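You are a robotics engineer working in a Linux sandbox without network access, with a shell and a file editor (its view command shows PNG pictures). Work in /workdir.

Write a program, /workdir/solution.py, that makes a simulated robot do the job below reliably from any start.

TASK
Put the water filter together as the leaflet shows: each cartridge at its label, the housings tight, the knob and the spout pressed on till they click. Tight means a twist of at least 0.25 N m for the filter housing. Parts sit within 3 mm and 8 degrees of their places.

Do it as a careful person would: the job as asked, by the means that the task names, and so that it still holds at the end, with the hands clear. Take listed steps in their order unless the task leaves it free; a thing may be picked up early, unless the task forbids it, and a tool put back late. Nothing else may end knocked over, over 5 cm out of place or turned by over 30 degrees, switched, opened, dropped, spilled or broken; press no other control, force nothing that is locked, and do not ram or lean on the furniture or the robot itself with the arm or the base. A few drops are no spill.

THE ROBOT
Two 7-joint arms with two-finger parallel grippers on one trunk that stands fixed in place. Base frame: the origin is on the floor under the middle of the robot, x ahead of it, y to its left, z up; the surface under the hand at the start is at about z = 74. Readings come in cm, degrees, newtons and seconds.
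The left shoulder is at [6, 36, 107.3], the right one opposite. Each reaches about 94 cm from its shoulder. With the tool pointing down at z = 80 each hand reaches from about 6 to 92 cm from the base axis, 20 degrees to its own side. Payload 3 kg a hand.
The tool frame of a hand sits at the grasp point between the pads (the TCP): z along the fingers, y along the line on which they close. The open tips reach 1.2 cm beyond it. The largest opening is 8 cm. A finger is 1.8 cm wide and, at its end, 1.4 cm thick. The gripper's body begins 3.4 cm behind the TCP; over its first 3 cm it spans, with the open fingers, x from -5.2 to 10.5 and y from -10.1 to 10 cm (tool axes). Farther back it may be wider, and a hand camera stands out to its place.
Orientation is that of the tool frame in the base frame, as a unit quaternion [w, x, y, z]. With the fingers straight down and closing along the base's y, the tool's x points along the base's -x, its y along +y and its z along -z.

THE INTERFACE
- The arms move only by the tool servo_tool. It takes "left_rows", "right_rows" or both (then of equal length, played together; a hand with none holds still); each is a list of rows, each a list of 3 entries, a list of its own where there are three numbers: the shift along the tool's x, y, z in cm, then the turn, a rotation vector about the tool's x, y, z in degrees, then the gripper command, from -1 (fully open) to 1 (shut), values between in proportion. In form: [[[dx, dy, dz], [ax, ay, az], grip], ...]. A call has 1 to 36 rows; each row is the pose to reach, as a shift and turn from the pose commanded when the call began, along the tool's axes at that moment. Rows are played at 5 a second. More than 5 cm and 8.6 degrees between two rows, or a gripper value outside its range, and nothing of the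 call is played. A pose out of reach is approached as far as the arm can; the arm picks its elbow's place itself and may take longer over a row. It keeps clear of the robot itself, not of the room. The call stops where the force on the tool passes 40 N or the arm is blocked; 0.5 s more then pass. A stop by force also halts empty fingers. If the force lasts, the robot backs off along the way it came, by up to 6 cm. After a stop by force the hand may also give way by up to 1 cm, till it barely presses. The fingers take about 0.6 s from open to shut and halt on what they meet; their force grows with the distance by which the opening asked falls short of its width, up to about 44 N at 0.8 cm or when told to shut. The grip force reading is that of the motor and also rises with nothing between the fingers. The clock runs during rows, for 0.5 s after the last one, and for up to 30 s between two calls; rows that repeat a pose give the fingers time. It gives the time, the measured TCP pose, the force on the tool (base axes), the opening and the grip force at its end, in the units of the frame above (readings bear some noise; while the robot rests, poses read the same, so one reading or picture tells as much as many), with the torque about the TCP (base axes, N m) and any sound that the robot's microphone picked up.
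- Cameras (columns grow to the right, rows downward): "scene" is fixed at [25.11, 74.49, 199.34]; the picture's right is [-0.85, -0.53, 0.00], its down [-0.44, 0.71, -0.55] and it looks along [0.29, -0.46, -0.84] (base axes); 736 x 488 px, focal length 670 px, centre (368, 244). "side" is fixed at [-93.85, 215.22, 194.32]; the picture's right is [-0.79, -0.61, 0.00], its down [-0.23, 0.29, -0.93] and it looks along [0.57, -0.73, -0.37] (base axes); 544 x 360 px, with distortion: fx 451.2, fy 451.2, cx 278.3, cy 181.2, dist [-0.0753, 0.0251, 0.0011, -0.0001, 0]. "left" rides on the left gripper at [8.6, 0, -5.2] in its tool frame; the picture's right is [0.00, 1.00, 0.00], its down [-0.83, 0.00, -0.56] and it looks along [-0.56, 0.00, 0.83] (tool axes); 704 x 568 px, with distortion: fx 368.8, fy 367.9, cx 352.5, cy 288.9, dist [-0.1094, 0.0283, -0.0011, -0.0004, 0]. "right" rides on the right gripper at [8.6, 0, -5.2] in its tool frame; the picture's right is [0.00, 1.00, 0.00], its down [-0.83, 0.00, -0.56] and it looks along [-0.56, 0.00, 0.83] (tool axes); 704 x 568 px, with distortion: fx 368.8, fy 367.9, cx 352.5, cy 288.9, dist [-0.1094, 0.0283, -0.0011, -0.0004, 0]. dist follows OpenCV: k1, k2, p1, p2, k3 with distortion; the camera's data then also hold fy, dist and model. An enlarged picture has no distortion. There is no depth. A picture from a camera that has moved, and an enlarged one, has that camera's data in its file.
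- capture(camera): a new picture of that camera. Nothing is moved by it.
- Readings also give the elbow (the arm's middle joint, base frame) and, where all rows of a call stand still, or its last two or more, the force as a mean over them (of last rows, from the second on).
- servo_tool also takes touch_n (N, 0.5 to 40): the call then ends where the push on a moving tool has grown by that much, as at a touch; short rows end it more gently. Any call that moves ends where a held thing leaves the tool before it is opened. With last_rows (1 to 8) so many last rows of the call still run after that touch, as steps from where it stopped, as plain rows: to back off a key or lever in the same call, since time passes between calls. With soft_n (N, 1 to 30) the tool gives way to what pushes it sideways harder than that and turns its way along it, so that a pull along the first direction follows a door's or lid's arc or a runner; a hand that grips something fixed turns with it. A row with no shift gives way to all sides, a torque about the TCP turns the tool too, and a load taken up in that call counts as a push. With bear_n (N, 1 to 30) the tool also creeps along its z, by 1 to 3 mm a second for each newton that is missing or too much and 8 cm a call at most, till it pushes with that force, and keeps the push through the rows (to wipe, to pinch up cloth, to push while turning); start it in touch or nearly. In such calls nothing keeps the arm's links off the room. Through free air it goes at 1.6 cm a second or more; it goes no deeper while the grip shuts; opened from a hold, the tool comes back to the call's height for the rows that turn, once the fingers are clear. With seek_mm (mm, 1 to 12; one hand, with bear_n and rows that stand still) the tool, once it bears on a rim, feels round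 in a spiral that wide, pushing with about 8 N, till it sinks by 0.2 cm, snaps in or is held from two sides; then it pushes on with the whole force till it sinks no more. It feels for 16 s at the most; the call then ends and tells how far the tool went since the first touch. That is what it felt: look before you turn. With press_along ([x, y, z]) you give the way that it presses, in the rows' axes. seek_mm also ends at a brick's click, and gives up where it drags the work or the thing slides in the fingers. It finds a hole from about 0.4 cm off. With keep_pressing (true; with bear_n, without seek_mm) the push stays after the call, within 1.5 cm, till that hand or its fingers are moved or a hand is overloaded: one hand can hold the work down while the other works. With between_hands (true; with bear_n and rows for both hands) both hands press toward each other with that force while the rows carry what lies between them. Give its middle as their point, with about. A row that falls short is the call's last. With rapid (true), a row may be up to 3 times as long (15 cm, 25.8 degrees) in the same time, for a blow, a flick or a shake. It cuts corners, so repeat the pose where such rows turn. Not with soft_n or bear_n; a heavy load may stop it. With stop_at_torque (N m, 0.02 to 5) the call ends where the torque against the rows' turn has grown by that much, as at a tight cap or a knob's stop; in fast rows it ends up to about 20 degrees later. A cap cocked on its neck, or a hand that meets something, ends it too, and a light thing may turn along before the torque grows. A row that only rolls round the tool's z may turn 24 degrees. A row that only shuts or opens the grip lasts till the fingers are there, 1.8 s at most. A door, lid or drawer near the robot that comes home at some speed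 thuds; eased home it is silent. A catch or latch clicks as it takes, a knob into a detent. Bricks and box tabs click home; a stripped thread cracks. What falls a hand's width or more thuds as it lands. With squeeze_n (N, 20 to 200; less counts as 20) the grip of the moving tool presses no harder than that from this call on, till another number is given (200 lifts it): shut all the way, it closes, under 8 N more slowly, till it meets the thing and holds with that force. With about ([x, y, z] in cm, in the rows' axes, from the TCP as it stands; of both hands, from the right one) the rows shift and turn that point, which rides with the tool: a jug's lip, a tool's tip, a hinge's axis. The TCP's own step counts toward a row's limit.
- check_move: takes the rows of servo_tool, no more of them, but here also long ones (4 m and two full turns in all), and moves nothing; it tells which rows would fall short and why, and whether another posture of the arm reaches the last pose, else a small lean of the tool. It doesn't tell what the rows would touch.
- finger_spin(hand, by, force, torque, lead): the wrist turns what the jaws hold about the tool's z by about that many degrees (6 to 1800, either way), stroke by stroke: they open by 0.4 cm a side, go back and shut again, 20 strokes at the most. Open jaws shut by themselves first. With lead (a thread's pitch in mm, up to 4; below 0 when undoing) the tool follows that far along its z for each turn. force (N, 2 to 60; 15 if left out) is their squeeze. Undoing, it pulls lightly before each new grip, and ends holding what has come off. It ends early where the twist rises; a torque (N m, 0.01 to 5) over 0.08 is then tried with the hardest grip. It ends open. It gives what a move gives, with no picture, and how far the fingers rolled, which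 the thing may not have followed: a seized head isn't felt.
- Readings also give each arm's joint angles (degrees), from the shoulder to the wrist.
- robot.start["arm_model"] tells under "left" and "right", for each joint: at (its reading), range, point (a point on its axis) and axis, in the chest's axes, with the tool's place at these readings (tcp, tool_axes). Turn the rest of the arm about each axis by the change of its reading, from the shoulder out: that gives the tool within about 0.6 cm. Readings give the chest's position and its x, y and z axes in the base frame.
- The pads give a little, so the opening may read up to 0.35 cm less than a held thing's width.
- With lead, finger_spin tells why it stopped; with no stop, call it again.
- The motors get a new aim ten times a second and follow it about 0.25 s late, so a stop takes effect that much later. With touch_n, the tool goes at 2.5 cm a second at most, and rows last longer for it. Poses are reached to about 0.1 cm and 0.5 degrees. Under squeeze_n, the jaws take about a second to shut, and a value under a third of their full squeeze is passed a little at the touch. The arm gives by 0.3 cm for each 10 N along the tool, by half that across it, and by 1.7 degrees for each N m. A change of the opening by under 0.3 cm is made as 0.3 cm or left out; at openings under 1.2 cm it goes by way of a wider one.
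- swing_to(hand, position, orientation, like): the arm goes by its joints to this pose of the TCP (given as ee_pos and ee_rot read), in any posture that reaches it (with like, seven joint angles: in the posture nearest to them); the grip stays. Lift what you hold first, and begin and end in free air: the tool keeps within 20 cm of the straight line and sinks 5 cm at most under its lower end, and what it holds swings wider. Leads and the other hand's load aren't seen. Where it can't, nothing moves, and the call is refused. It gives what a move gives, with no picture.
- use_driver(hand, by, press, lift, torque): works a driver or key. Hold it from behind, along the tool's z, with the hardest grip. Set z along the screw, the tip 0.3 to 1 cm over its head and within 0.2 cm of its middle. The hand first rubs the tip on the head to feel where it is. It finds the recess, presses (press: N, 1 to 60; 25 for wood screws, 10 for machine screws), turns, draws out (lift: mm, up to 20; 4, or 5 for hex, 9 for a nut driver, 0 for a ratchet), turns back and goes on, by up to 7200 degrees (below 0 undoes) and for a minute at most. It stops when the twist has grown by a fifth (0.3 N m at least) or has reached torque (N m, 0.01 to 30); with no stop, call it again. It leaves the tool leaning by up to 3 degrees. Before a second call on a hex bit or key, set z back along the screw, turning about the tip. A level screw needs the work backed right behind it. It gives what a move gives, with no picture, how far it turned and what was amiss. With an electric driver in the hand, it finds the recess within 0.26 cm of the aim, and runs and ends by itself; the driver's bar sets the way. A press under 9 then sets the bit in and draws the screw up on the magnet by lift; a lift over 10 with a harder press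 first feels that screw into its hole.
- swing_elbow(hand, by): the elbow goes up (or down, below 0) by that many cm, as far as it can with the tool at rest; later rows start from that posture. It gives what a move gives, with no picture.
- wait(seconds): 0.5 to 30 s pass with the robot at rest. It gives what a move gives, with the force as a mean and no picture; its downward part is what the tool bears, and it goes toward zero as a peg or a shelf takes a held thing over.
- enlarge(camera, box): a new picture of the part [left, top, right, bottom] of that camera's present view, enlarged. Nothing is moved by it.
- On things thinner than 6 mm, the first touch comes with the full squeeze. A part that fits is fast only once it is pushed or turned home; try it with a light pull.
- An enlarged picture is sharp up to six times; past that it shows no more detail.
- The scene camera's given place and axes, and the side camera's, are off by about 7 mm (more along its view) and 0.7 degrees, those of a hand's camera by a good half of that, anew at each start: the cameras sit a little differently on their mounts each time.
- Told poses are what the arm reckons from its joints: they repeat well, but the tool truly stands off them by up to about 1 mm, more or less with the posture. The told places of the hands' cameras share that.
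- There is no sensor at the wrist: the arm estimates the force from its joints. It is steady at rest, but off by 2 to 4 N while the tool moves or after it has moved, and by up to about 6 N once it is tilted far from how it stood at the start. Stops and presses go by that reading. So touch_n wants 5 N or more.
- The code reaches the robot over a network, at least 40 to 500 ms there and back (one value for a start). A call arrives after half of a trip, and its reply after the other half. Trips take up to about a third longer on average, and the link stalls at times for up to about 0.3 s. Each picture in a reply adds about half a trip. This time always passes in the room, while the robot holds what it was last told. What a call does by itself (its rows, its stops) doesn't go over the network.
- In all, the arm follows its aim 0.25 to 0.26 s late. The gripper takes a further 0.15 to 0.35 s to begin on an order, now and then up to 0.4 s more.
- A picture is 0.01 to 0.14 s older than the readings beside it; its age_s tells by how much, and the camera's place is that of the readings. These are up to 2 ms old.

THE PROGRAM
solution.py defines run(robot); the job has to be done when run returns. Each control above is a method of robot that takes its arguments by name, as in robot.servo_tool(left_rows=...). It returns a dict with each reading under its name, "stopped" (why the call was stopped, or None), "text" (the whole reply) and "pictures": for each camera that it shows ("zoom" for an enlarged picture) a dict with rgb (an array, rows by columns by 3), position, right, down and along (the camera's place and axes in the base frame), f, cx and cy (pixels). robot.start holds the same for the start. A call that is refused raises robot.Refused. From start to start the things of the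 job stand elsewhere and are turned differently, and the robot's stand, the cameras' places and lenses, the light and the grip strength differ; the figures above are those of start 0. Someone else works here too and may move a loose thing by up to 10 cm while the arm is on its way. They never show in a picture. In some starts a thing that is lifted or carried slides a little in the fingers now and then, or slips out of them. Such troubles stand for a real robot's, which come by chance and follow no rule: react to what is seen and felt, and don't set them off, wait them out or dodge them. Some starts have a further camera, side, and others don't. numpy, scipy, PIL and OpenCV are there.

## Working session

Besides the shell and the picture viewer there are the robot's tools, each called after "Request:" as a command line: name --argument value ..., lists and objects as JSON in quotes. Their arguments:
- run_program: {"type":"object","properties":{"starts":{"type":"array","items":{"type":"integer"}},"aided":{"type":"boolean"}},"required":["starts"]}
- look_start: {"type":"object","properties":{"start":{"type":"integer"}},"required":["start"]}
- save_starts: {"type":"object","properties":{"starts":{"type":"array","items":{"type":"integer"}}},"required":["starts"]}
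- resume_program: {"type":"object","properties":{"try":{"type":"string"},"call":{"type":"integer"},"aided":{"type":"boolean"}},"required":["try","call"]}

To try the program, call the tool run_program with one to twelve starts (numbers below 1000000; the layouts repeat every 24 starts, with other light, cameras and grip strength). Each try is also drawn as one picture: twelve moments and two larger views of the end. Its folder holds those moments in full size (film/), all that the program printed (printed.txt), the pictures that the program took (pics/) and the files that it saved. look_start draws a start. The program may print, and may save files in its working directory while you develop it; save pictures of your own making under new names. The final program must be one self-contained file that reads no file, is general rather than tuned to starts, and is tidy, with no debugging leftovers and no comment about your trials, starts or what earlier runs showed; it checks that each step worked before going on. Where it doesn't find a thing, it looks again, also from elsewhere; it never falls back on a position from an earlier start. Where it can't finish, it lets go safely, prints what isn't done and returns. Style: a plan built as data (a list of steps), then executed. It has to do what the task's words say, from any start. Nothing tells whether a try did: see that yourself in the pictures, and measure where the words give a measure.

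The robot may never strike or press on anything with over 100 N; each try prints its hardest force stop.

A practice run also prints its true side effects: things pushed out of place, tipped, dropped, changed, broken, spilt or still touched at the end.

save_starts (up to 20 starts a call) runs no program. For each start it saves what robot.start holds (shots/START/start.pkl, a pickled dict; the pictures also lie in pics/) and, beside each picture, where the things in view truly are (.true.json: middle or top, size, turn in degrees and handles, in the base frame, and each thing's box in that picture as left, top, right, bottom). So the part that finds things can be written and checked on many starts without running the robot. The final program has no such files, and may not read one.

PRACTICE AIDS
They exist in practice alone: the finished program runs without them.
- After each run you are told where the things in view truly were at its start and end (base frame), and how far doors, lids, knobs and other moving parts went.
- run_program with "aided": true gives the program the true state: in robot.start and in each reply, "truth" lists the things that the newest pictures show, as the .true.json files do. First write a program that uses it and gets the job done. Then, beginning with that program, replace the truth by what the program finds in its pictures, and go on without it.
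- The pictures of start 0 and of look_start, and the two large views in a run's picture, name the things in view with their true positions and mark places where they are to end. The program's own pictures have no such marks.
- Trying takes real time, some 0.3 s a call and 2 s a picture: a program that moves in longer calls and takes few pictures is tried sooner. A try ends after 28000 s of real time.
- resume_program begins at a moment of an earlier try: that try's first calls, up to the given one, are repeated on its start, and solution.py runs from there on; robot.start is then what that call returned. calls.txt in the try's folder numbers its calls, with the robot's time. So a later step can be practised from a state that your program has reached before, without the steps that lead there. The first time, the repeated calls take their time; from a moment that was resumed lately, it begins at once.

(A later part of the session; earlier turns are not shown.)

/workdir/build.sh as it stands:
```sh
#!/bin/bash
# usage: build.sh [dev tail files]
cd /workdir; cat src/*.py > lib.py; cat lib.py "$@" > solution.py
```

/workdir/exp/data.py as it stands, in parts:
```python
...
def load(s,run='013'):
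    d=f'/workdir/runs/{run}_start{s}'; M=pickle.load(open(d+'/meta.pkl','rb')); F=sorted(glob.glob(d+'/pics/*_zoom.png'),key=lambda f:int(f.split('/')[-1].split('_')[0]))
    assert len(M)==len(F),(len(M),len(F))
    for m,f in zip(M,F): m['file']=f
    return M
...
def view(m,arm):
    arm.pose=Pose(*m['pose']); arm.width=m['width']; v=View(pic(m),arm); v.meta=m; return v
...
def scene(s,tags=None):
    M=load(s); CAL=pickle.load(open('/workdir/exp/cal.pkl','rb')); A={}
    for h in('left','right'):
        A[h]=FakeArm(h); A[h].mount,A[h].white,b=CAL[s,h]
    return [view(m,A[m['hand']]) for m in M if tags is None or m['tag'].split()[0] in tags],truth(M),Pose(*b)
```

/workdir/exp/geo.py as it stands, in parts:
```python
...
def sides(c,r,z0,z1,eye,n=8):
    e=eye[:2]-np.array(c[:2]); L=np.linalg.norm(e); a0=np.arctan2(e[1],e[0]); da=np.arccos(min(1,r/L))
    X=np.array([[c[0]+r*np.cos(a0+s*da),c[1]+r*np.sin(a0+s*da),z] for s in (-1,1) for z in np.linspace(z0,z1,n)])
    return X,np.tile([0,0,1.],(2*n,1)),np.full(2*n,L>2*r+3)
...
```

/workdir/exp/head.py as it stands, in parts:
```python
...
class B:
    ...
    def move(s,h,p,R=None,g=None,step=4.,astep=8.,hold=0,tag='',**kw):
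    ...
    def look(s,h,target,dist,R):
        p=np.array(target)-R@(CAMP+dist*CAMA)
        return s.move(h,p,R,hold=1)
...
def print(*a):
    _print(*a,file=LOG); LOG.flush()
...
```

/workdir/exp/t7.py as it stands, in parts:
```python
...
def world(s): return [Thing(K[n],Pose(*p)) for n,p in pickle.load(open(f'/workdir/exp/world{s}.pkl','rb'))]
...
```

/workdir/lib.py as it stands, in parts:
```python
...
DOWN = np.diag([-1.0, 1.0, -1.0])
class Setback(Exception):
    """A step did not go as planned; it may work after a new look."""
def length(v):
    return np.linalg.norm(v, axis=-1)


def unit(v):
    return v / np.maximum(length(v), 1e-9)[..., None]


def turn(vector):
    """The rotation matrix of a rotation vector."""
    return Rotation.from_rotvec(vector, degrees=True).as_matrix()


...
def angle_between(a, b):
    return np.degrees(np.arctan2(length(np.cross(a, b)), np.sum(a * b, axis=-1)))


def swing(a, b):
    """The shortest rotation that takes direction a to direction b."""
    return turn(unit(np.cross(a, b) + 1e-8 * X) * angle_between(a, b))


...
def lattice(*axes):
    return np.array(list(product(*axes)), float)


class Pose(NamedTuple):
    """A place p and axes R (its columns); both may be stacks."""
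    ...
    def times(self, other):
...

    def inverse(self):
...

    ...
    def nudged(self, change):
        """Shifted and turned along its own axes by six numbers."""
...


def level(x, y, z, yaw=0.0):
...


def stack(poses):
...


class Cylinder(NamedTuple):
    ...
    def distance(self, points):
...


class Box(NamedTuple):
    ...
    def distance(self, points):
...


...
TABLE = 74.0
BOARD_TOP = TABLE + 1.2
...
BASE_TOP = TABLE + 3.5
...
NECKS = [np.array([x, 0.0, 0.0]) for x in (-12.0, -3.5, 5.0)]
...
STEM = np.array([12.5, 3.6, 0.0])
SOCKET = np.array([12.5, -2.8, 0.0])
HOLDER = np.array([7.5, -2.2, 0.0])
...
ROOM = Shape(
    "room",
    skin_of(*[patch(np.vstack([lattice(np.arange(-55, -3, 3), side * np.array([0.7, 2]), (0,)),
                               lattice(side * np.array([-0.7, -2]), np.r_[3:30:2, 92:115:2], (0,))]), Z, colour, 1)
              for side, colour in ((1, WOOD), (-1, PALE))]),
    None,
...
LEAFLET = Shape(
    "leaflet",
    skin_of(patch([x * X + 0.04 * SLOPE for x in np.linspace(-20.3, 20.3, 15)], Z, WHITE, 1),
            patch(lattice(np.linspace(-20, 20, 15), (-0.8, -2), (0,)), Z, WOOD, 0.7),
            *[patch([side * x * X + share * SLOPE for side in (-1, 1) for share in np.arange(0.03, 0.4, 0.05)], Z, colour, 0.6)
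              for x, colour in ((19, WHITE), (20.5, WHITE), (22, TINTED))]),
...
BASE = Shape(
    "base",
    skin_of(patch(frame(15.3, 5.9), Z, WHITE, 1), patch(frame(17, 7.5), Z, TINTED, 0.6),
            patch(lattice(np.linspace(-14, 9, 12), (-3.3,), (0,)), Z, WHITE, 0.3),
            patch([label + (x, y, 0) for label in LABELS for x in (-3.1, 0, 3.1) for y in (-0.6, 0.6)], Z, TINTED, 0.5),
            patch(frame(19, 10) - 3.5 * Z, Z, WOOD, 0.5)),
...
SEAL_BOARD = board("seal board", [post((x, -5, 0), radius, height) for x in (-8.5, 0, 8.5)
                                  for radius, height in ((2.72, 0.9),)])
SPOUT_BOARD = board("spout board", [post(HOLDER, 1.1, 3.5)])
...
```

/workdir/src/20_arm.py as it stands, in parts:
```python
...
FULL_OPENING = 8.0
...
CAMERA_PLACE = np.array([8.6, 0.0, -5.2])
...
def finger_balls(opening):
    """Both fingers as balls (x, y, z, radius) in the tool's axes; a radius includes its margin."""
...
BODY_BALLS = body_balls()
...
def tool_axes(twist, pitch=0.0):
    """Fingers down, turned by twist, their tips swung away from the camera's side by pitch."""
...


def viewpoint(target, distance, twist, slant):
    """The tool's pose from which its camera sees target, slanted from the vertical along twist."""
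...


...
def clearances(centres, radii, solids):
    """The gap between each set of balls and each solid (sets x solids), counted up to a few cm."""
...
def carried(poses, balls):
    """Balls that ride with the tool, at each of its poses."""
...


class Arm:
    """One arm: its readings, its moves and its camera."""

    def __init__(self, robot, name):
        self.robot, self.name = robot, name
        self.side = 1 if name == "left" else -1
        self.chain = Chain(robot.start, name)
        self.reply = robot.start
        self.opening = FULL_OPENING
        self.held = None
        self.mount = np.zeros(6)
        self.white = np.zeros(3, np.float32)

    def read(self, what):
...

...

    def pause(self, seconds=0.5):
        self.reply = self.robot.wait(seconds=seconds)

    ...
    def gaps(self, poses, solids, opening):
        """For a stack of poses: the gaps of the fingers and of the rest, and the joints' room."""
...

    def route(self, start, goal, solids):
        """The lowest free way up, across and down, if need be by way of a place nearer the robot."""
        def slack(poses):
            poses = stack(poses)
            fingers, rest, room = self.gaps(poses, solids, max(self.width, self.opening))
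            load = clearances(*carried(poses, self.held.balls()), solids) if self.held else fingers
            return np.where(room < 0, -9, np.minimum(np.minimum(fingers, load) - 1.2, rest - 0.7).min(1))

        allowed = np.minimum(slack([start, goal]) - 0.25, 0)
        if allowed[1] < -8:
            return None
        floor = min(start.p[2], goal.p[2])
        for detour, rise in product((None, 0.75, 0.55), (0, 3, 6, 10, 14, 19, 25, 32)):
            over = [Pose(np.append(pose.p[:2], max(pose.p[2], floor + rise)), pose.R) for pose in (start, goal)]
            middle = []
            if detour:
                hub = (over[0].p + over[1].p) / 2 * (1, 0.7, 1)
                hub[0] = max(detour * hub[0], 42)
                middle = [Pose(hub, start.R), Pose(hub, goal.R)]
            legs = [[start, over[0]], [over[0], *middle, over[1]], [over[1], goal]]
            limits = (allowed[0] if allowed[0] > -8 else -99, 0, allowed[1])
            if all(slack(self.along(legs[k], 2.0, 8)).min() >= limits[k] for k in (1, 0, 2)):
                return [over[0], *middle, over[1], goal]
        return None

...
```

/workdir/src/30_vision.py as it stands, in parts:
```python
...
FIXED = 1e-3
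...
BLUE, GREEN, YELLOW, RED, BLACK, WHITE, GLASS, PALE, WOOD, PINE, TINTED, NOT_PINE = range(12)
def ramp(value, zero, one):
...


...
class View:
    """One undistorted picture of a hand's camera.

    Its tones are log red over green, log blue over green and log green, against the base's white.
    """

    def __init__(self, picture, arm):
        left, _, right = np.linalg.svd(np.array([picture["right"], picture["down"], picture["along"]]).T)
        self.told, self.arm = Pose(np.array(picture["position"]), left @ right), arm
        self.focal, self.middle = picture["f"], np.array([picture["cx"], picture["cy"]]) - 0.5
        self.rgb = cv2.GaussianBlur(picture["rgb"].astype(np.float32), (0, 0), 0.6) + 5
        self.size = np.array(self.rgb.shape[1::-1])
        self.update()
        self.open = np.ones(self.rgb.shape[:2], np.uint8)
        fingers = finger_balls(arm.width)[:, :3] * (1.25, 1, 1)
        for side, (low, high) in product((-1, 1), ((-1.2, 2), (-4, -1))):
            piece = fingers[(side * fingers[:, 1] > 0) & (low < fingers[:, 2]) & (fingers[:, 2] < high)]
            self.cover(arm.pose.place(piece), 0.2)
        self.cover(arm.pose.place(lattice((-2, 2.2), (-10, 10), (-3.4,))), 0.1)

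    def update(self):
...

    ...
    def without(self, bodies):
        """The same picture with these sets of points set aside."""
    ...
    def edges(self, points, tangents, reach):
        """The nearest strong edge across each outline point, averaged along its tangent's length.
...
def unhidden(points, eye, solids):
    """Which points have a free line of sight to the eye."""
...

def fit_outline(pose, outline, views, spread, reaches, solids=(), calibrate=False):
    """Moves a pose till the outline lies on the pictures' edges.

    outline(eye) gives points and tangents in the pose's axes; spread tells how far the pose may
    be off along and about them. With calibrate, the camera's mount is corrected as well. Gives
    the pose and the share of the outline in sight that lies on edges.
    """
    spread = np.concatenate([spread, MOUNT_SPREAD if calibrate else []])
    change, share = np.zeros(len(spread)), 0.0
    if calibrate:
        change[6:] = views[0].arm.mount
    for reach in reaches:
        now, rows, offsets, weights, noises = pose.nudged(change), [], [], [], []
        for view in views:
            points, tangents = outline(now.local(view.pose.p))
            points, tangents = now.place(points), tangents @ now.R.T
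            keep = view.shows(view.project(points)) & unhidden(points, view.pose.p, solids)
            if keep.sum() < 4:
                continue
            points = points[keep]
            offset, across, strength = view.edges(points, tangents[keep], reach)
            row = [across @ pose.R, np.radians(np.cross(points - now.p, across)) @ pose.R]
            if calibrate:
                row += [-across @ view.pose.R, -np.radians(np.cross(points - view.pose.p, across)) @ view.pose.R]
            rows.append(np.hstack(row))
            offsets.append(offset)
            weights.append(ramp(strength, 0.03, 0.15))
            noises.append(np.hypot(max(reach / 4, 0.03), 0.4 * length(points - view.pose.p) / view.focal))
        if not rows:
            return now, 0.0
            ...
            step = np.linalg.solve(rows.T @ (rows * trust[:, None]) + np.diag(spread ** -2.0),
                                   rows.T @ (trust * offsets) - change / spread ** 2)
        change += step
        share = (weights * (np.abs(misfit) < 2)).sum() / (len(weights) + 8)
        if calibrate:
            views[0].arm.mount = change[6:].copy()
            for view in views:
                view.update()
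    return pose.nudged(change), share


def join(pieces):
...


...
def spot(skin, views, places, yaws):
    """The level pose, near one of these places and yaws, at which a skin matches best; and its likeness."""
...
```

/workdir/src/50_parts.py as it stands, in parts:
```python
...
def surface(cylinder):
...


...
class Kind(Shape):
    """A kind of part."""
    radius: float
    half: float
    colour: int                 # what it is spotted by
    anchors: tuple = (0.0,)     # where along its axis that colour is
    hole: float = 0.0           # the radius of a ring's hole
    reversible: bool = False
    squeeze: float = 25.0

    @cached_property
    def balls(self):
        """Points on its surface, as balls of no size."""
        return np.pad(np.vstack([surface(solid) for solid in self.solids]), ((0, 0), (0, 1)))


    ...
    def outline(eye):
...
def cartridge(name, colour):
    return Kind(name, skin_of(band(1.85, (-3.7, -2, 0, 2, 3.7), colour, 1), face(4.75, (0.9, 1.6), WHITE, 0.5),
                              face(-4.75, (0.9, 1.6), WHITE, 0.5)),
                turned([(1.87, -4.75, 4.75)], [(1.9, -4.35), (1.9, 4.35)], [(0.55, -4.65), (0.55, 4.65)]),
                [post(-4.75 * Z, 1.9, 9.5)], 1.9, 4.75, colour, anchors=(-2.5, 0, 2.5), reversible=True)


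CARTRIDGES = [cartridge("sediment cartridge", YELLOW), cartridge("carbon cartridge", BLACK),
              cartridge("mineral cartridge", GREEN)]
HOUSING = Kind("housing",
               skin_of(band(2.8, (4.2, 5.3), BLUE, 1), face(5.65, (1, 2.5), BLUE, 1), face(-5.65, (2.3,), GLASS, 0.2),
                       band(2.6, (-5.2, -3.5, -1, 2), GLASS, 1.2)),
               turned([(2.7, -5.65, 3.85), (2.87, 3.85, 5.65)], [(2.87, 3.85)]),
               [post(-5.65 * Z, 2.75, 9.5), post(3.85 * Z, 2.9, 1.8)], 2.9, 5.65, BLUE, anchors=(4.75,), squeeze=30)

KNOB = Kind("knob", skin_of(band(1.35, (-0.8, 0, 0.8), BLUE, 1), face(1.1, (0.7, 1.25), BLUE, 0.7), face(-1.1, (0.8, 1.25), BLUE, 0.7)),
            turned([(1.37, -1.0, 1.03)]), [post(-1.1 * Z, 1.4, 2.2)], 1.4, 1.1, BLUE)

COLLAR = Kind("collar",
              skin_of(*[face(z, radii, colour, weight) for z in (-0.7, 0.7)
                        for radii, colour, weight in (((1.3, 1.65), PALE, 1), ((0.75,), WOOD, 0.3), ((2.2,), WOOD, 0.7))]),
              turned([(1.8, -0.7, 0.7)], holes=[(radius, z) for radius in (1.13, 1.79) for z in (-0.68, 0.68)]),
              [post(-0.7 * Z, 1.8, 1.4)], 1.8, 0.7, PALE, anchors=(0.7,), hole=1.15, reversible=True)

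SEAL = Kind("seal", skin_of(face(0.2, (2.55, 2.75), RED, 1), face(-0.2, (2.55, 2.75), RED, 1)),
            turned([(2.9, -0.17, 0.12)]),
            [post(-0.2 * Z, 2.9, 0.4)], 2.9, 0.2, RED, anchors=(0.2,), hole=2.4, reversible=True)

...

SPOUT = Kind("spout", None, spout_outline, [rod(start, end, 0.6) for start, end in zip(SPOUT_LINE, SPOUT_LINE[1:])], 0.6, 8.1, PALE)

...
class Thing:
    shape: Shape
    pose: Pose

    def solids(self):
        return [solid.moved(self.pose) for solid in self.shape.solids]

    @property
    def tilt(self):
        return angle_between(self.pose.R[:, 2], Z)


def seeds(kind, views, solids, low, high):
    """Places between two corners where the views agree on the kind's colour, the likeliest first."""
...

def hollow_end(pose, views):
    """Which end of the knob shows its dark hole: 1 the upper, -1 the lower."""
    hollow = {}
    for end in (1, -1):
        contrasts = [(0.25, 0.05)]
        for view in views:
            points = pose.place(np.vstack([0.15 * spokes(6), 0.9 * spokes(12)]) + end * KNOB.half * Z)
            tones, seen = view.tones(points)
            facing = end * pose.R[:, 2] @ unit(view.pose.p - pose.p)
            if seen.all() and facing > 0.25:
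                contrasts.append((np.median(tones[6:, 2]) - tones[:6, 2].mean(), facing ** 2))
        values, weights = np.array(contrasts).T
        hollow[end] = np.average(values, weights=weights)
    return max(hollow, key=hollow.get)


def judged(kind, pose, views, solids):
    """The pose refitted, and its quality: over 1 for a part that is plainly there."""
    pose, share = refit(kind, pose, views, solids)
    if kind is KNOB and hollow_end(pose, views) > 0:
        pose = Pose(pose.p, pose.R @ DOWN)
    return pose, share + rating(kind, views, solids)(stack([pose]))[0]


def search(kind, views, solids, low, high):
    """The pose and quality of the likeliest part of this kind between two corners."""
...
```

```bash
cd /workdir && python3 - <<'E'
p='src/30_vision.py'; s=open(p).read()
s=s.replace('''def fit_outline(pose, outline, views, spread, reaches, solids=(), calibrate=False):
    """Moves a pose till the outline lies on the pictures' edges.

    outline(eye) gives points and tangents in the pose's axes; spread tells how far the pose may
    be off along and about them. With calibrate, the camera's mount is corrected as well. Gives
    the pose and the share of the outline in sight that lies on edges.
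    """
''','''def fit_outline(pose, outline, views, spread, reaches, solids=(), axes=None, calibrate=False):
    """Moves a pose till the outline lies on the pictures' edges.

    outline(eye) gives points and tangents in the pose's axes; spread tells how far the pose may
    be off along and about them, or other axes. With calibrate, the camera's mount is corrected
    as well. Gives the pose and the share of the outline in sight that lies on edges.
    """
    hub = Pose(pose.p, pose.R if axes is None else axes)
    inner = hub.inverse().times(pose)
''')
s=s.replace("now, rows, offsets, weights, noises = pose.nudged(change),","now, rows, offsets, weights, noises = hub.nudged(change).times(inner),")
s=s.replace("row = [across @ pose.R, np.radians(np.cross(points - now.p, across)) @ pose.R]","row = [across @ hub.R, np.radians(np.cross(points - now.p, across)) @ hub.R]")
s=s.replace("    return pose.nudged(change), share","    return hub.nudged(change).times(inner), share")
s=s.replace('''        self.update()
        self.open''','''        self.update()
        if arm.white is None:
            logs = np.log(self.rgb).reshape(-1, 3)
            arm.white = np.median(logs[np.argsort(logs[:, 2])[int(0.96 * len(logs)):int(0.99 * len(logs))]], 0)
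        self.open''')
s=s.replace("against the base's white.","against the white of\n    the camera's first picture.")
open(p,'w').write(s)

p='src/20_arm.py'; s=open(p).read()
s=s.replace("self.white = np.zeros(3, np.float32)","self.white = None")
s=s.replace('''    def pause(self''','''    def look(self):
        height, width = self.robot.start["pictures"][self.name]["rgb"].shape[:2]
        return View(self.robot.enlarge(camera=self.name, box=[0, 0, width, height])["pictures"]["zoom"], self)

    def pause(self''')
s=s.replace("clearances(*carried(poses, self.held.balls()), solids)","clearances(*carried(poses, self.held.balls), solids)")
s=s.replace('''    def route(self''','''    def strain(self, poses, solids, opening, rises=(0,)):
        """How awkward each of a stack of poses is, and the way up from it; infinite for what can't be done."""
        cost = (angle_between(poses.R[:, :, 2], -Z) / 45) ** 2
        for rise in rises:
            live = np.flatnonzero(cost < np.inf)
            if len(live):
                some = Pose(poses.p[live] + rise * way_up(poses.R[live]), poses.R[live])
                fingers, rest, room = self.gaps(some, solids, opening)
                tight = 2 * ramp(fingers, 0.7, 0) ** 2 + 3 * ramp(rest, 2.5, 0) ** 2
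                cost[live] += np.where((np.minimum(fingers, rest).min(1) < 0) | (room < 4), np.inf,
                                       (tight.sum(1) + 4 * ramp(room, 30, 4) ** 2) / len(rises))
        return cost

    def route(self''')
s=s.replace('''class Arm:''','''def way_up(R):
    """The way up that keeps a thing midway between the fingers."""
    return unit(Z - R[..., 2:, 1] * R[..., 1])


class Arm:''')
open(p,'w').write(s)

p='src/50_parts.py'; s=open(p).read()
s=s.replace("def hollow_end(pose, views):","def hollow_end(pose, views, solids):").replace("hollow_end(pose, views) >","hollow_end(pose, views, solids) >")
s=s.replace("if seen.all() and facing > 0.25:","if seen.all() and facing > 0.25 and unhidden(points, view.pose.p, solids).all():")
s=s.replace('''    squeeze: float = 25.0
''','''    holds: tuple = (0.0,)       # where along its axis it may be gripped; the first is for fitting it
    slant: float = 0.0          # how far the fingers may lean from its axis for that
    squeeze: float = 25.0
''')
s=s.replace("anchors=(-2.5, 0, 2.5), reversible=True)","anchors=(-2.5, 0, 2.5), reversible=True,\n                holds=(3.0, 0.0, -3.0), slant=30)")
s=s.replace("anchors=(4.75,), squeeze=30)","anchors=(4.75,),\n               holds=(4.6, 1.5, -1.5, -4.3), squeeze=35)")
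s=s.replace("1.4, 1.1, BLUE)","1.4, 1.1, BLUE, holds=(0.9, 0.0), slant=30, squeeze=45)")
s=s.replace("hole=1.15, reversible=True)","hole=1.15, reversible=True,\n              holds=(0.9, 0.3), slant=30)")
s=s.replace("hole=2.4, reversible=True)","hole=2.4, reversible=True,\n            holds=(0.6,))")
s=s.replace("0.6, 8.1, PALE)","0.6, 8.1, PALE,\n             holds=(5.6,), slant=20, squeeze=45)")
s=s.replace('''    @property
    def tilt(self):''','''    @property
    def balls(self):
        return np.pad(self.pose.place(self.shape.balls[:, :3]), ((0, 0), (0, 1)))

    @property
    def tilt(self):''')
open(p,'w').write(s)
E
cat > src/60_scene.py <<'E'


# ----------------------------------------------------------------------------------- the scene

ON_LEVEL = (0.6, 0.6, FIXED, FIXED, FIXED, 3)
PLAIN = 1.15
STOCK = [HOUSING] * 3 + CARTRIDGES + [KNOB, SPOUT, COLLAR] + [SEAL] * 3


class Scene:
    """Where things are. The poses of fitted parts are in the base's axes."""

    def __init__(self):
        self.fixtures = {}
        self.loose = []
        self.fitted = []

    @property
    def base(self):
        return self.fixtures[BASE]

    def parts(self, without=None):
        fitted = [Thing(part.shape, self.base.times(part.pose)) for part in self.fitted if part is not without]
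        return fitted + [part for part in self.loose if part is not without]

    def solids(self, without=None):
        things = [Thing(shape, pose) for shape, pose in self.fixtures.items()] + self.parts(without)
        return [solid for thing in things for solid in thing.solids()]

    def masked(self, views, without=None):
        """The views with all other parts set aside."""
        bodies = [surface(part.solids()[-1]) for part in self.parts(without)]
        return [view.without(bodies) for view in views]

    def spot_base(self, views):
        pose, score = spot(BASE.skin, views, lattice(np.arange(48, 92, 1), np.arange(-28, 24, 1.5), (BASE_TOP,)), np.arange(-135, -44, 6))
        if score < 0.6:
            raise Setback("the base is not in sight")
        self.fixtures[BASE] = pose

    def track_base(self, views, solids):
        pose, share = fit_outline(self.base, BASE.outline, views, ON_LEVEL, (0.7, 0.5, 0.3, 0.2, 0.12, 0.1), solids)
        if share < 0.55:
            raise Setback("the base is not where it was")
        self.fixtures[BASE] = pose

    def find_fixtures(self, views):
        x, y, _ = self.base.p
        for shape, xs, ys, z, yaws in (
                (ROOM, np.arange(90, 130, 1), np.arange(-90, -40, 1), TABLE, [0]),
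                (LEAFLET, np.arange(x + 5, x + 35, 1.5), np.arange(y - 20, y + 20, 2), TABLE, np.arange(-110, -69, 5)),
                (SEAL_BOARD, np.arange(48, 92, 2), np.arange(y + 15, y + 55, 2), BOARD_TOP, np.arange(-130, -49, 10)),
                (SPOUT_BOARD, np.arange(48, 92, 2), np.arange(y - 55, y - 15, 2), BOARD_TOP, np.arange(-130, -49, 10))):
            pose, score = spot(shape.skin, views, lattice(xs, ys, (z,)), yaws)
            if score < 0.6:
                raise Setback(f"the {shape.name} is not in sight")
            self.fixtures[shape] = pose

    def refit_fixtures(self, views):
        for shape in (LEAFLET, SEAL_BOARD, SPOUT_BOARD):
            self.fixtures[shape] = fit_outline(self.fixtures[shape], shape.outline, views, ON_LEVEL, (1, 0.7, 0.5, 0.3))[0]

    def find_parts(self, views):
        """Finds all parts that are not fitted."""
        self.loose, wanted = [], list(STOCK)
        for part in self.fitted:
            wanted.remove(part.shape)
        for kind in wanted:
            pose, quality = self.find(kind, self.masked(views), self.solids(), (30, self.fixtures[ROOM].p[1]), (self.fixtures[ROOM].p[0], 66))
            if quality > PLAIN - 0.15:
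                self.loose.append(Thing(kind, pose))

    def find(self, kind, views, solids, low, high):
        if kind is not SPOUT:
            return search(kind, views, solids, low, high)
        board = self.fixtures[SPOUT_BOARD]
        return judged_spout(Pose(board.place(HOLDER + SPOUT.half * Z), board.R), views, solids)

    def track(self, part, views):
        """Finds a part again at or near its place."""
        views, solids = self.masked(views, part), self.solids(part)
        if part.shape is SPOUT:
            pose, quality = judged_spout(part.pose, views, solids)
        else:
            pose, quality = max(judged(part.shape, part.pose, views, solids),
                                search(part.shape, views, solids, part.pose.p - 6, part.pose.p + 6), key=lambda found: found[1])
        if quality < PLAIN:
            raise Setback(f"the {part.shape.name} is not where it was")
        part.pose = pose


def judged_spout(pose, views, solids):
    pose, share = fit_outline(pose, SPOUT.outline, views, (0.4, 0.4, 0.2, 2, 2, 10), (0.6, 0.5, 0.4, 0.3, 0.2, 0.15), solids)
    return pose, 0.85 + share
E
cat > src/70_planning.py <<'E'


# ------------------------------------------------------------------------------------ planning

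RISES = (0, 2.5, 6)
TWISTS = np.arange(0, 360, 7.5)


class Move(NamedTuple):
    """One arm takes a part at one pose of its tool and lets go of it at another."""
    cost: float
    arm: Arm
    part: Thing
    pick: Pose
    put: Pose
    final: bool


def opening_for(kind):
    return min(FULL_OPENING, 2 * kind.radius + (0.9 if kind is SEAL else 1.4))


def about_z(pose, twists):
    """The stack of this pose turned about z by each angle."""
    turns = turn(np.outer(twists, Z))
    return Pose(turns @ pose.p, turns @ pose.R)


def grips(kind, final):
    """Poses of the tool in the part's axes that keep the hand's body off the part."""
    pitches = np.arange(-180, 180, 10)
    options = product(pitches[abs(pitches) <= kind.slant], kind.holds[:1], (0,)) if final else product(
        pitches, kind.holds, (0, 0.5, 0.9) if kind.half < 2 else (0,))
    poses = [Pose(hold * Z, tool_axes(0, pitch)).nudged(np.array([0, 0, -back, 0, 0, 0])) for pitch, hold, back in options
             if hold * np.cos(np.radians(pitch)) + back < max(1.0, 2 * kind.half)]
    if 1 < kind.half < 2 and not final:
        poses += [Pose(-0.3 * X, np.stack([Y, Z, X], 1))]
    return [pose for pose in poses if kind is SPOUT or clearances(*carried(stack([pose]), BODY_BALLS), kind.solids).min() > -0.1]


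def best_picks(arm, part, options, solids):
    """For each grip that the arm can take: its cost, the grip and the tool's pose; the cheapest first."""
    kind = part.shape
    ends = [part.pose, Pose(part.pose.p, part.pose.R @ DOWN)][:1 + kind.reversible]
    twists = np.array([0.0, 180]) if kind is SPOUT else TWISTS
    found = []
    for end, (number, grip) in product(ends, enumerate(options)):
        local = about_z(grip, twists)
        places, turns = end.place(local.p), end.R @ local.R
        for k in np.flatnonzero((turns[:, 2, 2] < -0.45) & (abs(turns[:, 2, 1]) < 0.27)):
            found.append((number, k, Pose(places[k], turns[k])))
    if not found:
        return []
    poses = stack([pose for _, _, pose in found])
    costs = arm.strain(poses, solids, opening_for(kind), RISES) + 6 * abs(poses.R[:, 2, 1])
    costs += (arm.chain.twist(poses) / 120) ** 2
    best = {}
    for k in np.argsort(costs):
        number, twist, pose = found[k]
        if costs[k] < np.inf:
            grip = Pose(*(each[twist] for each in about_z(options[number], twists))) if kind is SPOUT else options[number]
            best.setdefault((number, twist if kind is SPOUT else 0), (costs[k], grip, pose))
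    return list(best.values())


def fittings(arm, kind, grip, seat, solids):
    """The tool's poses that put a part so gripped at its seat, and their costs; the camera should face the labels."""
    local = about_z(grip, [0] if kind is SPOUT else TWISTS)
    poses = Pose(seat.place(local.p), seat.R @ local.R)
    return poses, arm.strain(poses, solids, opening_for(kind) - 0.5, RISES) + 1.5 * (1 + poses.R[:, :, 0] @ seat.R[:, 1])


def stagings(arm, kind, grip, places, solids):
    """The tool's poses that set a part so gripped on the table, standing if that can be, and their costs."""
    slack = 26 if kind.half < 2 else 2
    poses, costs = [], []
    for lean in range(-70, 71, 10):
        part = Pose(0 * Z, tool_axes(0, lean)).times(grip.inverse())
        tilt = angle_between(part.R[:, 2], Z)
        tilt = min(tilt, 180 - tilt) if kind.reversible else tilt
        if min(tilt, abs(tilt - 90)) <= slack and (tilt < 45 or not kind.hole):
            height = TABLE - part.place(kind.balls[:, :3])[:, 2].min()
            for place, twist in product(places, TWISTS[::2]):
                poses.append(Pose(np.append(place[:2], height) - turn(twist * Z) @ (part.p * (1, 1, 0)), tool_axes(twist, lean)))
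                crosswise = abs((turn(twist * Z) @ part.R[:, 2])[0])
                costs.append(place[2] + (tilt / 10 if tilt < 45 else 12 + abs(tilt - 90) / 10 + 3 * crosswise))
    if not poses:
        return None, np.array([np.inf])
    poses = stack(poses)
    return poses, arm.strain(poses, solids, opening_for(kind), RISES[::2]) + costs + (arm.chain.twist(poses) / 150) ** 2


def free_places(scene, part):
    """A few roomy places on the table for both arms to reach: x, y and a cost."""
    places = lattice(np.arange(42, 56, 3), np.arange(-16, 17, 4), (TABLE + 1.5,))
    room = np.min([solid.distance(places) for solid in scene.solids(part)[1:]], 0)
    places[:, 2] = 6 * ramp(room, 12, 5) + length(places[:, :2] - (48, 0)) / 12
    return places[np.argsort(places[:, 2] + 99 * (room < 4.5))[:2]]


def moves(scene, arms, parts, seat, final):
    """The best moves of these parts to the seat, or else to a better place on the table; the cheapest first."""
    found = []
    for arm, part in product(arms, parts):
        kind, solids = part.shape, scene.solids(part)
        places, cheapest = free_places(scene, part), np.inf
        for cost, grip, pick in best_picks(arm, part, grips(kind, final), solids):
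            if cost < cheapest - 1:
                puts, costs = fittings(arm, kind, grip, seat, solids) if final else stagings(arm, kind, grip, places, solids)
                k = costs.argmin()
                if costs[k] < np.inf:
                    found.append(Move(cost + costs[k], arm, part, pick, Pose(puts.p[k], puts.R[k]), final))
                    cheapest = min(cheapest, found[-1].cost)
    return sorted(found, key=lambda move: move.cost)


def viewpoints(arm, points, solids, hiding, count):
    """Poses from which the arm's camera sees these points well, from different sides."""
    target = points.mean(0)
    options = lattice((21, 27, 35, 45), np.arange(-90, 136, 22.5), (15, 30, 45))
    poses = stack([viewpoint(target, *option) for option in options])
    eyes = poses.p + poses.R @ CAMERA_PLACE
    costs = arm.strain(poses, solids, FULL_OPENING) + options[:, 0] / 6 + abs(options[:, 2] - 32) / 20 + (options[:, 1] / 90) ** 2
    costs[clearances(*carried(poses, finger_balls(FULL_OPENING)), solids).min(1) < 2.5] = np.inf
    for k in np.flatnonzero(costs < np.inf):
        costs[k] += 10 * (1 - unhidden(points, eyes[k], hiding).mean())
    chosen = []
    while len(chosen) < count and costs.min() < np.inf:
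        k = costs.argmin()
        chosen.append(Pose(poses.p[k], poses.R[k]))
        costs = costs + 8 * ramp(angle_between(eyes - target, eyes[k] - target), 42, 10)
    return chosen
E
./build.sh; cd exp; export OMP_NUM_THREADS=1 OPENBLAS_NUM_THREADS=1; cat > t10.py <<'E'
from t7 import *
import time
class FR: pass
SEATS={'seal':(NECKS[1]+.2*Z),'housing':NECKS[0]+6.8*Z,'knob':STEM+1.1*Z,'collar':SOCKET+.7*Z,'spout':SOCKET+8.1*Z}
def show(m):
    f=lambda p:'tw %4d lean %2d'%(m.arm.chain.twist(p),angle_between(p.R[:,2],-Z))
    part=m.put.times(m.pick.inverse()).times(m.part.pose)
    return '%s %s cost %.1f pick[%s] put[%s] at %s tilt %d'%('FINAL' if m.final else 'stage',m.arm.name,m.cost,f(m.pick),f(m.put),part.p.round(),angle_between(part.R[:,2],Z))
for s in map(int,sys.argv[1:]):
    r=FR(); r.start=pickle.load(open(f'/workdir/shots/{s-24}/start.pkl','rb')); arms=[Arm(r,'left'),Arm(r,'right')]
    W=world(s); sc=Scene(); sc.fixtures={w.shape:w.pose for w in sorted(W[:5],key=lambda w:w.shape is not ROOM)}; sc.loose=W[5:]; print(s,sc.base.p)
    for kind,seats in ((SEAL,[n+.2*Z for n in NECKS[::-1]]),*[(c,[n+4.75*Z]) for c,n in zip(CARTRIDGES,NECKS)],(HOUSING,[n+6.8*Z for n in NECKS]),(KNOB,[STEM+1.1*Z]),(COLLAR,[SOCKET+.7*Z]),(SPOUT,[SOCKET+8.1*Z])):
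        for st in seats:
            seat=Pose(sc.base.place(st),sc.base.R); t=time.time(); out=[]
            for k in range(4):
                parts=[p for p in sc.loose if p.shape is kind]
                M=moves(sc,arms,parts,seat,True) or moves(sc,arms,parts,seat,False)
                if not M: out.append('NONE '+str([p.pose.p.round() for p in parts])); part=parts[0]; break
                m=M[0]; part=m.part; out.append(show(m))
                if m.final: break
                p=m.put.times(m.pick.inverse()).times(part.pose); a=p.R[:,2]
                part.pose=level(*p.p[:2],74+kind.half) if abs(a[2])>.7 else Pose(np.append(p.p[:2],74+kind.radius),swing(Z,unit(a*(1,1,0))))
            sc.loose.remove(part); sc.fitted.append(Thing(kind,level(*st)))
            print('  %-8s %.1fs'%(kind.name[:8],time.time()-t),'\n                 '.join(out))
E
python3 t6.py 24 25 26 27 28 29 > o1.txt & python3 t6.py 30 31 32 33 34 35 > o2.txt; wait;  grep -h -E '^[0-9]|<<<|NONE' o1.txt o2.txt | grep -v spout; python3 t10.py 24 25
```

```text
24
   housing   [ 0.06 -0.3  -0.05] tilt 89 +1.0 q 1.15  4.6s <<<<<
25
26
27
28
29
   knob      [-0.16  0.22  0.15] tilt 90 +15.4 q 1.46  3.3s <<<<<
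30
31
32
33
34
   housing   [-0.21  0.15  0.37] tilt 97 +3.4 q 1.54  1.5s <<<<<
35
24 [68.65  4.57 77.58]
  seal     26.8s stage left cost 2.4 pick[tw   22 lean  9] put[tw    0 lean  0] at [48.  0. 75.] tilt 9
                 stage left cost 3.8 pick[tw   22 lean  9] put[tw    0 lean  0] at [48. 16. 75.] tilt 9
                 stage left cost 3.9 pick[tw   -7 lean  9] put[tw    0 lean  0] at [ 42. -16.  75.] tilt 9
                 NONE [array([48.,  0., 74.]), array([48., 16., 74.]), array([ 42., -16.,  74.])]
  seal     3.3s NONE [array([48., 16., 74.]), array([ 42., -16.,  74.])]
  seal     1.7s NONE [array([ 42., -16.,  74.])]
  sediment 0.5s FINAL left cost 0.1 pick[tw   45 lean  0] put[tw    6 lean  0] at [67. 16. 82.] tilt 0
  carbon c 0.5s FINAL left cost 0.3 pick[tw    0 lean  0] put[tw    6 lean  0] at [68.  8. 82.] tilt 0
  mineral  0.3s FINAL left cost 0.3 pick[tw    0 lean  0] put[tw    6 lean  0] at [69. -0. 82.] tilt 0
  housing  1.7s stage right cost 0.0 pick[tw    0 lean  0] put[tw    0 lean  0] at [48.  0. 80.] tilt 0
                 FINAL left cost 0.0 pick[tw    0 lean  0] put[tw    6 lean  0] at [67. 16. 84.] tilt 0
  housing  1.8s stage right cost 12.8 pick[tw   83 lean  0] put[tw   89 lean  0] at [48.  0. 77.] tilt 89
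                 stage right cost 2.8 pick[tw  -90 lean 39] put[tw   75 lean 50] at [48. -0. 80.] tilt 0
                 FINAL left cost 0.2 pick[tw    0 lean  0] put[tw  -16 lean  0] at [68.  8. 84.] tilt 0
  housing  0.1s NONE [array([ 72., -53.,  77.])]
  knob     0.7s FINAL right cost 3.2 pick[tw  -37 lean 20] put[tw   73 lean 19] at [74. -7. 79.] tilt 0
  collar   0.5s FINAL right cost 5.7 pick[tw   29 lean  9] put[tw  -61 lean  9] at [67. -8. 78.] tilt 0
  spout    0.3s FINAL right cost 2.1 pick[tw   90 lean  0] put[tw   96 lean  0] at [67. -8. 86.] tilt 0
25 [74.12 -0.97 77.66]
  seal     24.7s stage left cost 2.3 pick[tw    0 lean 10] put[tw    0 lean  0] at [48.  0. 75.] tilt 9
                 stage left cost 3.8 pick[tw   37 lean  9] put[tw    0 lean  0] at [48. 16. 75.] tilt 10
                 stage left cost 4.0 pick[tw  -30 lean 10] put[tw    0 lean  0] at [ 48. -16.  75.] tilt 9
                 NONE [array([ 48., -16.,  74.]), array([48., 16., 74.]), array([48.,  0., 74.])]
  seal     2.9s NONE [array([48., 16., 74.]), array([48.,  0., 74.])]
  seal     1.2s NONE [array([48.,  0., 74.])]
  sediment 0.3s FINAL left cost 0.7 pick[tw  -14 lean 10] put[tw    3 lean  9] at [73. 11. 82.] tilt 0
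  carbon c 0.3s FINAL left cost 0.7 pick[tw    0 lean 20] put[tw   33 lean 19] at [74.  3. 82.] tilt 0
  mineral  0.3s FINAL left cost 0.7 pick[tw    0 lean 10] put[tw  -11 lean  9] at [74. -6. 82.] tilt 0
  housing  1.1s stage right cost 5.2 pick[tw   50 lean 24] put[tw   75 lean 59] at [48.  0. 80.] tilt 0
                 FINAL left cost 0.0 pick[tw    0 lean  0] put[tw    3 lean  0] at [73. 11. 84.] tilt 0
  housing  2.0s stage right cost 12.9 pick[tw  -84 lean  0] put[tw   89 lean  0] at [48.  0. 77.] tilt 89
                 stage right cost 2.8 pick[tw   89 lean 39] put[tw   74 lean 50] at [48.  0. 80.] tilt 0
                 FINAL left cost 0.2 pick[tw    0 lean  0] put[tw  -18 lean  0] at [74.  3. 84.] tilt 0
  housing  0.1s NONE [array([ 92., -36.,  77.])]
  knob     0.7s FINAL right cost 2.1 pick[tw    0 lean 20] put[tw   71 lean 19] at [ 79. -13.  79.] tilt 0
  collar   0.5s FINAL right cost 5.3 pick[tw  -27 lean 15] put[tw  -56 lean 19] at [ 72. -14.  78.] tilt 0
  spout    0.2s FINAL right cost 2.0 pick[tw   79 lean  0] put[tw   93 lean  0] at [ 72. -14.  86.] tilt 0
```

```bash
cd /workdir && python3 - <<'E'
p='src/70_planning.py'; s=open(p).read()
s=s.replace("kind.holds[:1], (0,)) if final else product(","kind.holds[:1], (0,)) if final or kind is SEAL else product(")
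s=s.replace("(abs(turns[:, 2, 1]) < 0.27)","(abs(turns[:, 2, 1]) < 0.52)")
open(p,'w').write(s)
E
./build.sh; cd exp; export OMP_NUM_THREADS=1 OPENBLAS_NUM_THREADS=1; sed -i 's/(SEAL,\[n+.2\*Z/(SEAL,[n+.75*Z/' t10.py; python3 t10.py 24 25 26 27 28 29 > o1.txt & python3 t10.py 30 31 32 33 34 35 > o2.txt; wait; cat o1.txt o2.txt | awk '/^[0-9]/||/stage/||/NONE/{print;next} {for(i=1;i<=NF;i++) if($i=="cost" && $(i+1)>3.5) print}' | cut -c1-130
```

```text
24 [68.65  4.57 77.58]
  housing  2.4s stage right cost 0.0 pick[tw    0 lean  0] put[tw    0 lean  0] at [48.  0. 80.] tilt 0
  housing  2.9s stage right cost 12.8 pick[tw   83 lean  0] put[tw   89 lean  0] at [48.  0. 77.] tilt 89
                 stage right cost 2.8 pick[tw  -90 lean 39] put[tw   75 lean 50] at [48. -0. 80.] tilt 0
  housing  0.2s NONE [array([ 72., -53.,  77.])]
  collar   0.5s FINAL right cost 5.7 pick[tw   29 lean  9] put[tw  -61 lean  9] at [67. -8. 78.] tilt 0
25 [74.12 -0.97 77.66]
  seal     2.6s stage left cost 2.9 pick[tw   -7 lean  0] put[tw    0 lean 19] at [48.  0. 75.] tilt 19
                 stage left cost 4.3 pick[tw   45 lean  0] put[tw    0 lean 19] at [48. 16. 75.] tilt 20
                 stage left cost 5.0 pick[tw  -22 lean  0] put[tw    0 lean 19] at [ 48. -16.  75.] tilt 19
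                 NONE [array([ 48., -16.,  74.]), array([48., 16., 74.]), array([48.,  0., 74.])]
  seal     0.2s NONE [array([48., 16., 74.]), array([48.,  0., 74.])]
  seal     0.1s NONE [array([48.,  0., 74.])]
  housing  1.6s stage right cost 5.2 pick[tw   50 lean 24] put[tw   75 lean 59] at [48.  0. 80.] tilt 0
  housing  3.1s stage right cost 12.9 pick[tw  -84 lean  0] put[tw   89 lean  0] at [48.  0. 77.] tilt 89
                 stage right cost 2.8 pick[tw   89 lean 39] put[tw   74 lean 50] at [48.  0. 80.] tilt 0
  housing  0.2s NONE [array([ 92., -36.,  77.])]
  collar   0.7s FINAL right cost 5.3 pick[tw  -27 lean 15] put[tw  -56 lean 19] at [ 72. -14.  78.] tilt 0
26 [ 67.89 -11.1   77.54]
  carbon c 1.7s stage left cost 3.4 pick[tw    0 lean 19] put[tw   45 lean 70] at [45.  0. 79.] tilt 0
  housing  1.5s stage right cost 13.4 pick[tw   -1 lean  5] put[tw   89 lean  0] at [45.  0. 77.] tilt 89
                 stage right cost 3.1 pick[tw   89 lean 39] put[tw   74 lean 50] at [45. -0. 80.] tilt 0
27 [65.73 -0.02 77.52]
  housing  4.8s stage right cost 13.7 pick[tw   -1 lean  8] put[tw   89 lean  0] at [45.  4. 77.] tilt 90
                 stage left cost 3.3 pick[tw   90 lean 39] put[tw  -75 lean 50] at [45.  4. 80.] tilt 0
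  housing  3.7s stage right cost 14.7 pick[tw  -77 lean  7] put[tw   89 lean  0] at [45.  4. 77.] tilt 89
                 stage right cost 3.3 pick[tw  -89 lean 39] put[tw   75 lean 50] at [45.  4. 80.] tilt 0
  housing  2.1s stage right cost 15.3 pick[tw   14 lean 12] put[tw   90 lean  9] at [45.  4. 77.] tilt 90
                 stage right cost 3.3 pick[tw  -90 lean 39] put[tw   75 lean 50] at [45.  4. 80.] tilt 0
28 [66.59 -1.24 77.54]
  carbon c 0.9s NONE [array([83., 22., 76.])]
  housing  1.5s stage right cost 3.5 pick[tw   16 lean 30] put[tw  -45 lean 59] at [48.  0. 80.] tilt 0
  housing  1.6s stage right cost 12.8 pick[tw   -2 lean  9] put[tw   90 lean  9] at [48.  0. 77.] tilt 90
                 stage left cost 2.9 pick[tw  -89 lean 39] put[tw  -75 lean 50] at [48.  0. 80.] tilt 0
29 [ 64.74 -11.06  77.44]
  mineral  3.2s stage left cost 3.7 pick[tw  -85 lean 20] put[tw   59 lean 70] at [45.  0. 79.] tilt 180
  housing  3.7s stage right cost 13.8 pick[tw  -28 lean  8] put[tw   89 lean  0] at [45.  0. 77.] tilt 89
                 stage right cost 3.1 pick[tw   90 lean 39] put[tw   74 lean 50] at [45.  0. 80.] tilt 0
  housing  2.4s stage right cost 13.8 pick[tw  -71 lean  7] put[tw   90 lean  0] at [45. -0. 77.] tilt 89
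                 stage right cost 3.1 pick[tw  -89 lean 39] put[tw   74 lean 50] at [45. -0. 80.] tilt 0
  knob     20.3s stage right cost 13.9 pick[tw   98 lean 15] put[tw   90 lean  0] at [45.  0. 75.] tilt 89
                 stage left cost 4.6 pick[tw  -89 lean 39] put[tw  -59 lean 29] at [45.  0. 76.] tilt 20
30 [67.96 -0.03 77.53]
  mineral  2.8s stage left cost 4.2 pick[tw   82 lean 19] put[tw   59 lean 70] at [48. -0. 79.] tilt 180
  housing  2.1s stage right cost 15.7 pick[tw   -2 lean 10] put[tw   90 lean  9] at [48.  0. 77.] tilt 90
                 stage left cost 2.8 pick[tw   89 lean 39] put[tw  -75 lean 50] at [48.  0. 80.] tilt 0
31 [68.58 -0.61 77.51]
  mineral  2.7s stage left cost 3.4 pick[tw   88 lean 40] put[tw  -75 lean 50] at [48. -0. 79.] tilt 180
  housing  4.1s stage right cost 12.6 pick[tw   41 lean  0] put[tw   89 lean  0] at [48.  0. 77.] tilt 89
                 stage left cost 2.8 pick[tw  -90 lean 39] put[tw  -75 lean 50] at [48.  0. 80.] tilt 0
  housing  3.3s stage right cost 15.0 pick[tw   19 lean 11] put[tw   89 lean  0] at [48.  0. 77.] tilt 89
                 stage right cost 2.8 pick[tw   90 lean 39] put[tw   74 lean 50] at [48.  0. 80.] tilt 0
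  housing  0.8s stage right cost 4.1 pick[tw  -31 lean 30] put[tw   75 lean 59] at [48. -0. 80.] tilt 0
32 [65.02  4.8  77.53]
  housing  2.3s stage right cost 0.4 pick[tw    0 lean  0] put[tw    0 lean  0] at [45.  4. 80.] tilt 0
  housing  3.0s stage right cost 13.0 pick[tw   53 lean  0] put[tw   90 lean  0] at [45.  4. 77.] tilt 89
                 stage right cost 3.3 pick[tw   89 lean 39] put[tw   74 lean 50] at [45.  4. 80.] tilt 0
  housing  1.7s stage right cost 13.3 pick[tw   68 lean  0] put[tw   89 lean  0] at [45.  4. 77.] tilt 89
                 stage right cost 3.3 pick[tw  -90 lean 39] put[tw   74 lean 50] at [45.  4. 80.] tilt 0
33 [72.22 -5.9  77.51]
  seal     2.4s stage left cost 2.8 pick[tw    0 lean  0] put[tw    0 lean 19] at [48.  0. 75.] tilt 20
                 stage left cost 4.1 pick[tw   -7 lean  0] put[tw    0 lean 19] at [48. 16. 75.] tilt 20
                 stage left cost 4.1 pick[tw   -7 lean  0] put[tw    0 lean 19] at [ 48. -16.  75.] tilt 20
                 NONE [array([ 48., -16.,  74.]), array([48., 16., 74.]), array([48.,  0., 74.])]
  seal     0.2s NONE [array([48., 16., 74.]), array([48.,  0., 74.])]
  seal     0.2s NONE [array([48.,  0., 74.])]
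  housing  1.9s stage right cost 2.4 pick[tw   19 lean 30] put[tw    0 lean 59] at [48.  0. 80.] tilt 0
  housing  2.7s stage right cost 14.3 pick[tw    3 lean 14] put[tw   90 lean  0] at [48.  0. 77.] tilt 89
                 stage left cost 2.8 pick[tw  -90 lean 39] put[tw  -75 lean 50] at [48.  0. 80.] tilt 0
  housing  1.4s stage right cost 15.0 pick[tw   70 lean 15] put[tw   89 lean  0] at [48. -0. 77.] tilt 89
                 stage right cost 2.8 pick[tw   90 lean 39] put[tw   74 lean 50] at [48.  0. 80.] tilt 0
  collar   0.7s FINAL right cost 4.4 pick[tw  136 lean  6] put[tw   23 lean 29] at [ 70. -18.  78.] tilt 0
34 [ 63.49 -11.66  77.57]
  mineral  2.1s stage left cost 3.6 pick[tw   17 lean 19] put[tw   59 lean 70] at [45. -0. 79.] tilt 0
  housing  1.7s stage right cost 13.1 pick[tw   14 lean 10] put[tw   89 lean  0] at [45.  0. 77.] tilt 89
                 stage left cost 3.2 pick[tw   89 lean 39] put[tw  -75 lean 50] at [45.  0. 80.] tilt 0
  collar   0.5s FINAL right cost 4.7 pick[tw   22 lean 19] put[tw  -59 lean 19] at [ 61. -24.  78.] tilt 0
35 [69.13 -0.86 77.54]
  sediment 4.7s stage left cost 15.6 pick[tw   -3 lean  0] put[tw  -75 lean  0] at [48.  0. 76.] tilt 90
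                 stage left cost 3.1 pick[tw  -74 lean 40] put[tw  -75 lean 50] at [48. -0. 79.] tilt 180
  housing  1.7s stage right cost 5.6 pick[tw  101 lean 30] put[tw   75 lean 59] at [48.  0. 80.] tilt 0
  housing  1.8s stage right cost 13.5 pick[tw  -89 lean  8] put[tw   89 lean  0] at [48.  0. 77.] tilt 90
                 stage left cost 2.8 pick[tw   89 lean 39] put[tw  -75 lean 50] at [48.  0. 80.] tilt 0
  housing  0.2s NONE [array([ 91., -33.,  77.])]
  knob     0.5s FINAL right cost 7.6 pick[tw  -14 lean 30] put[tw   65 lean 29] at [ 74. -13.  79.] tilt 0
```

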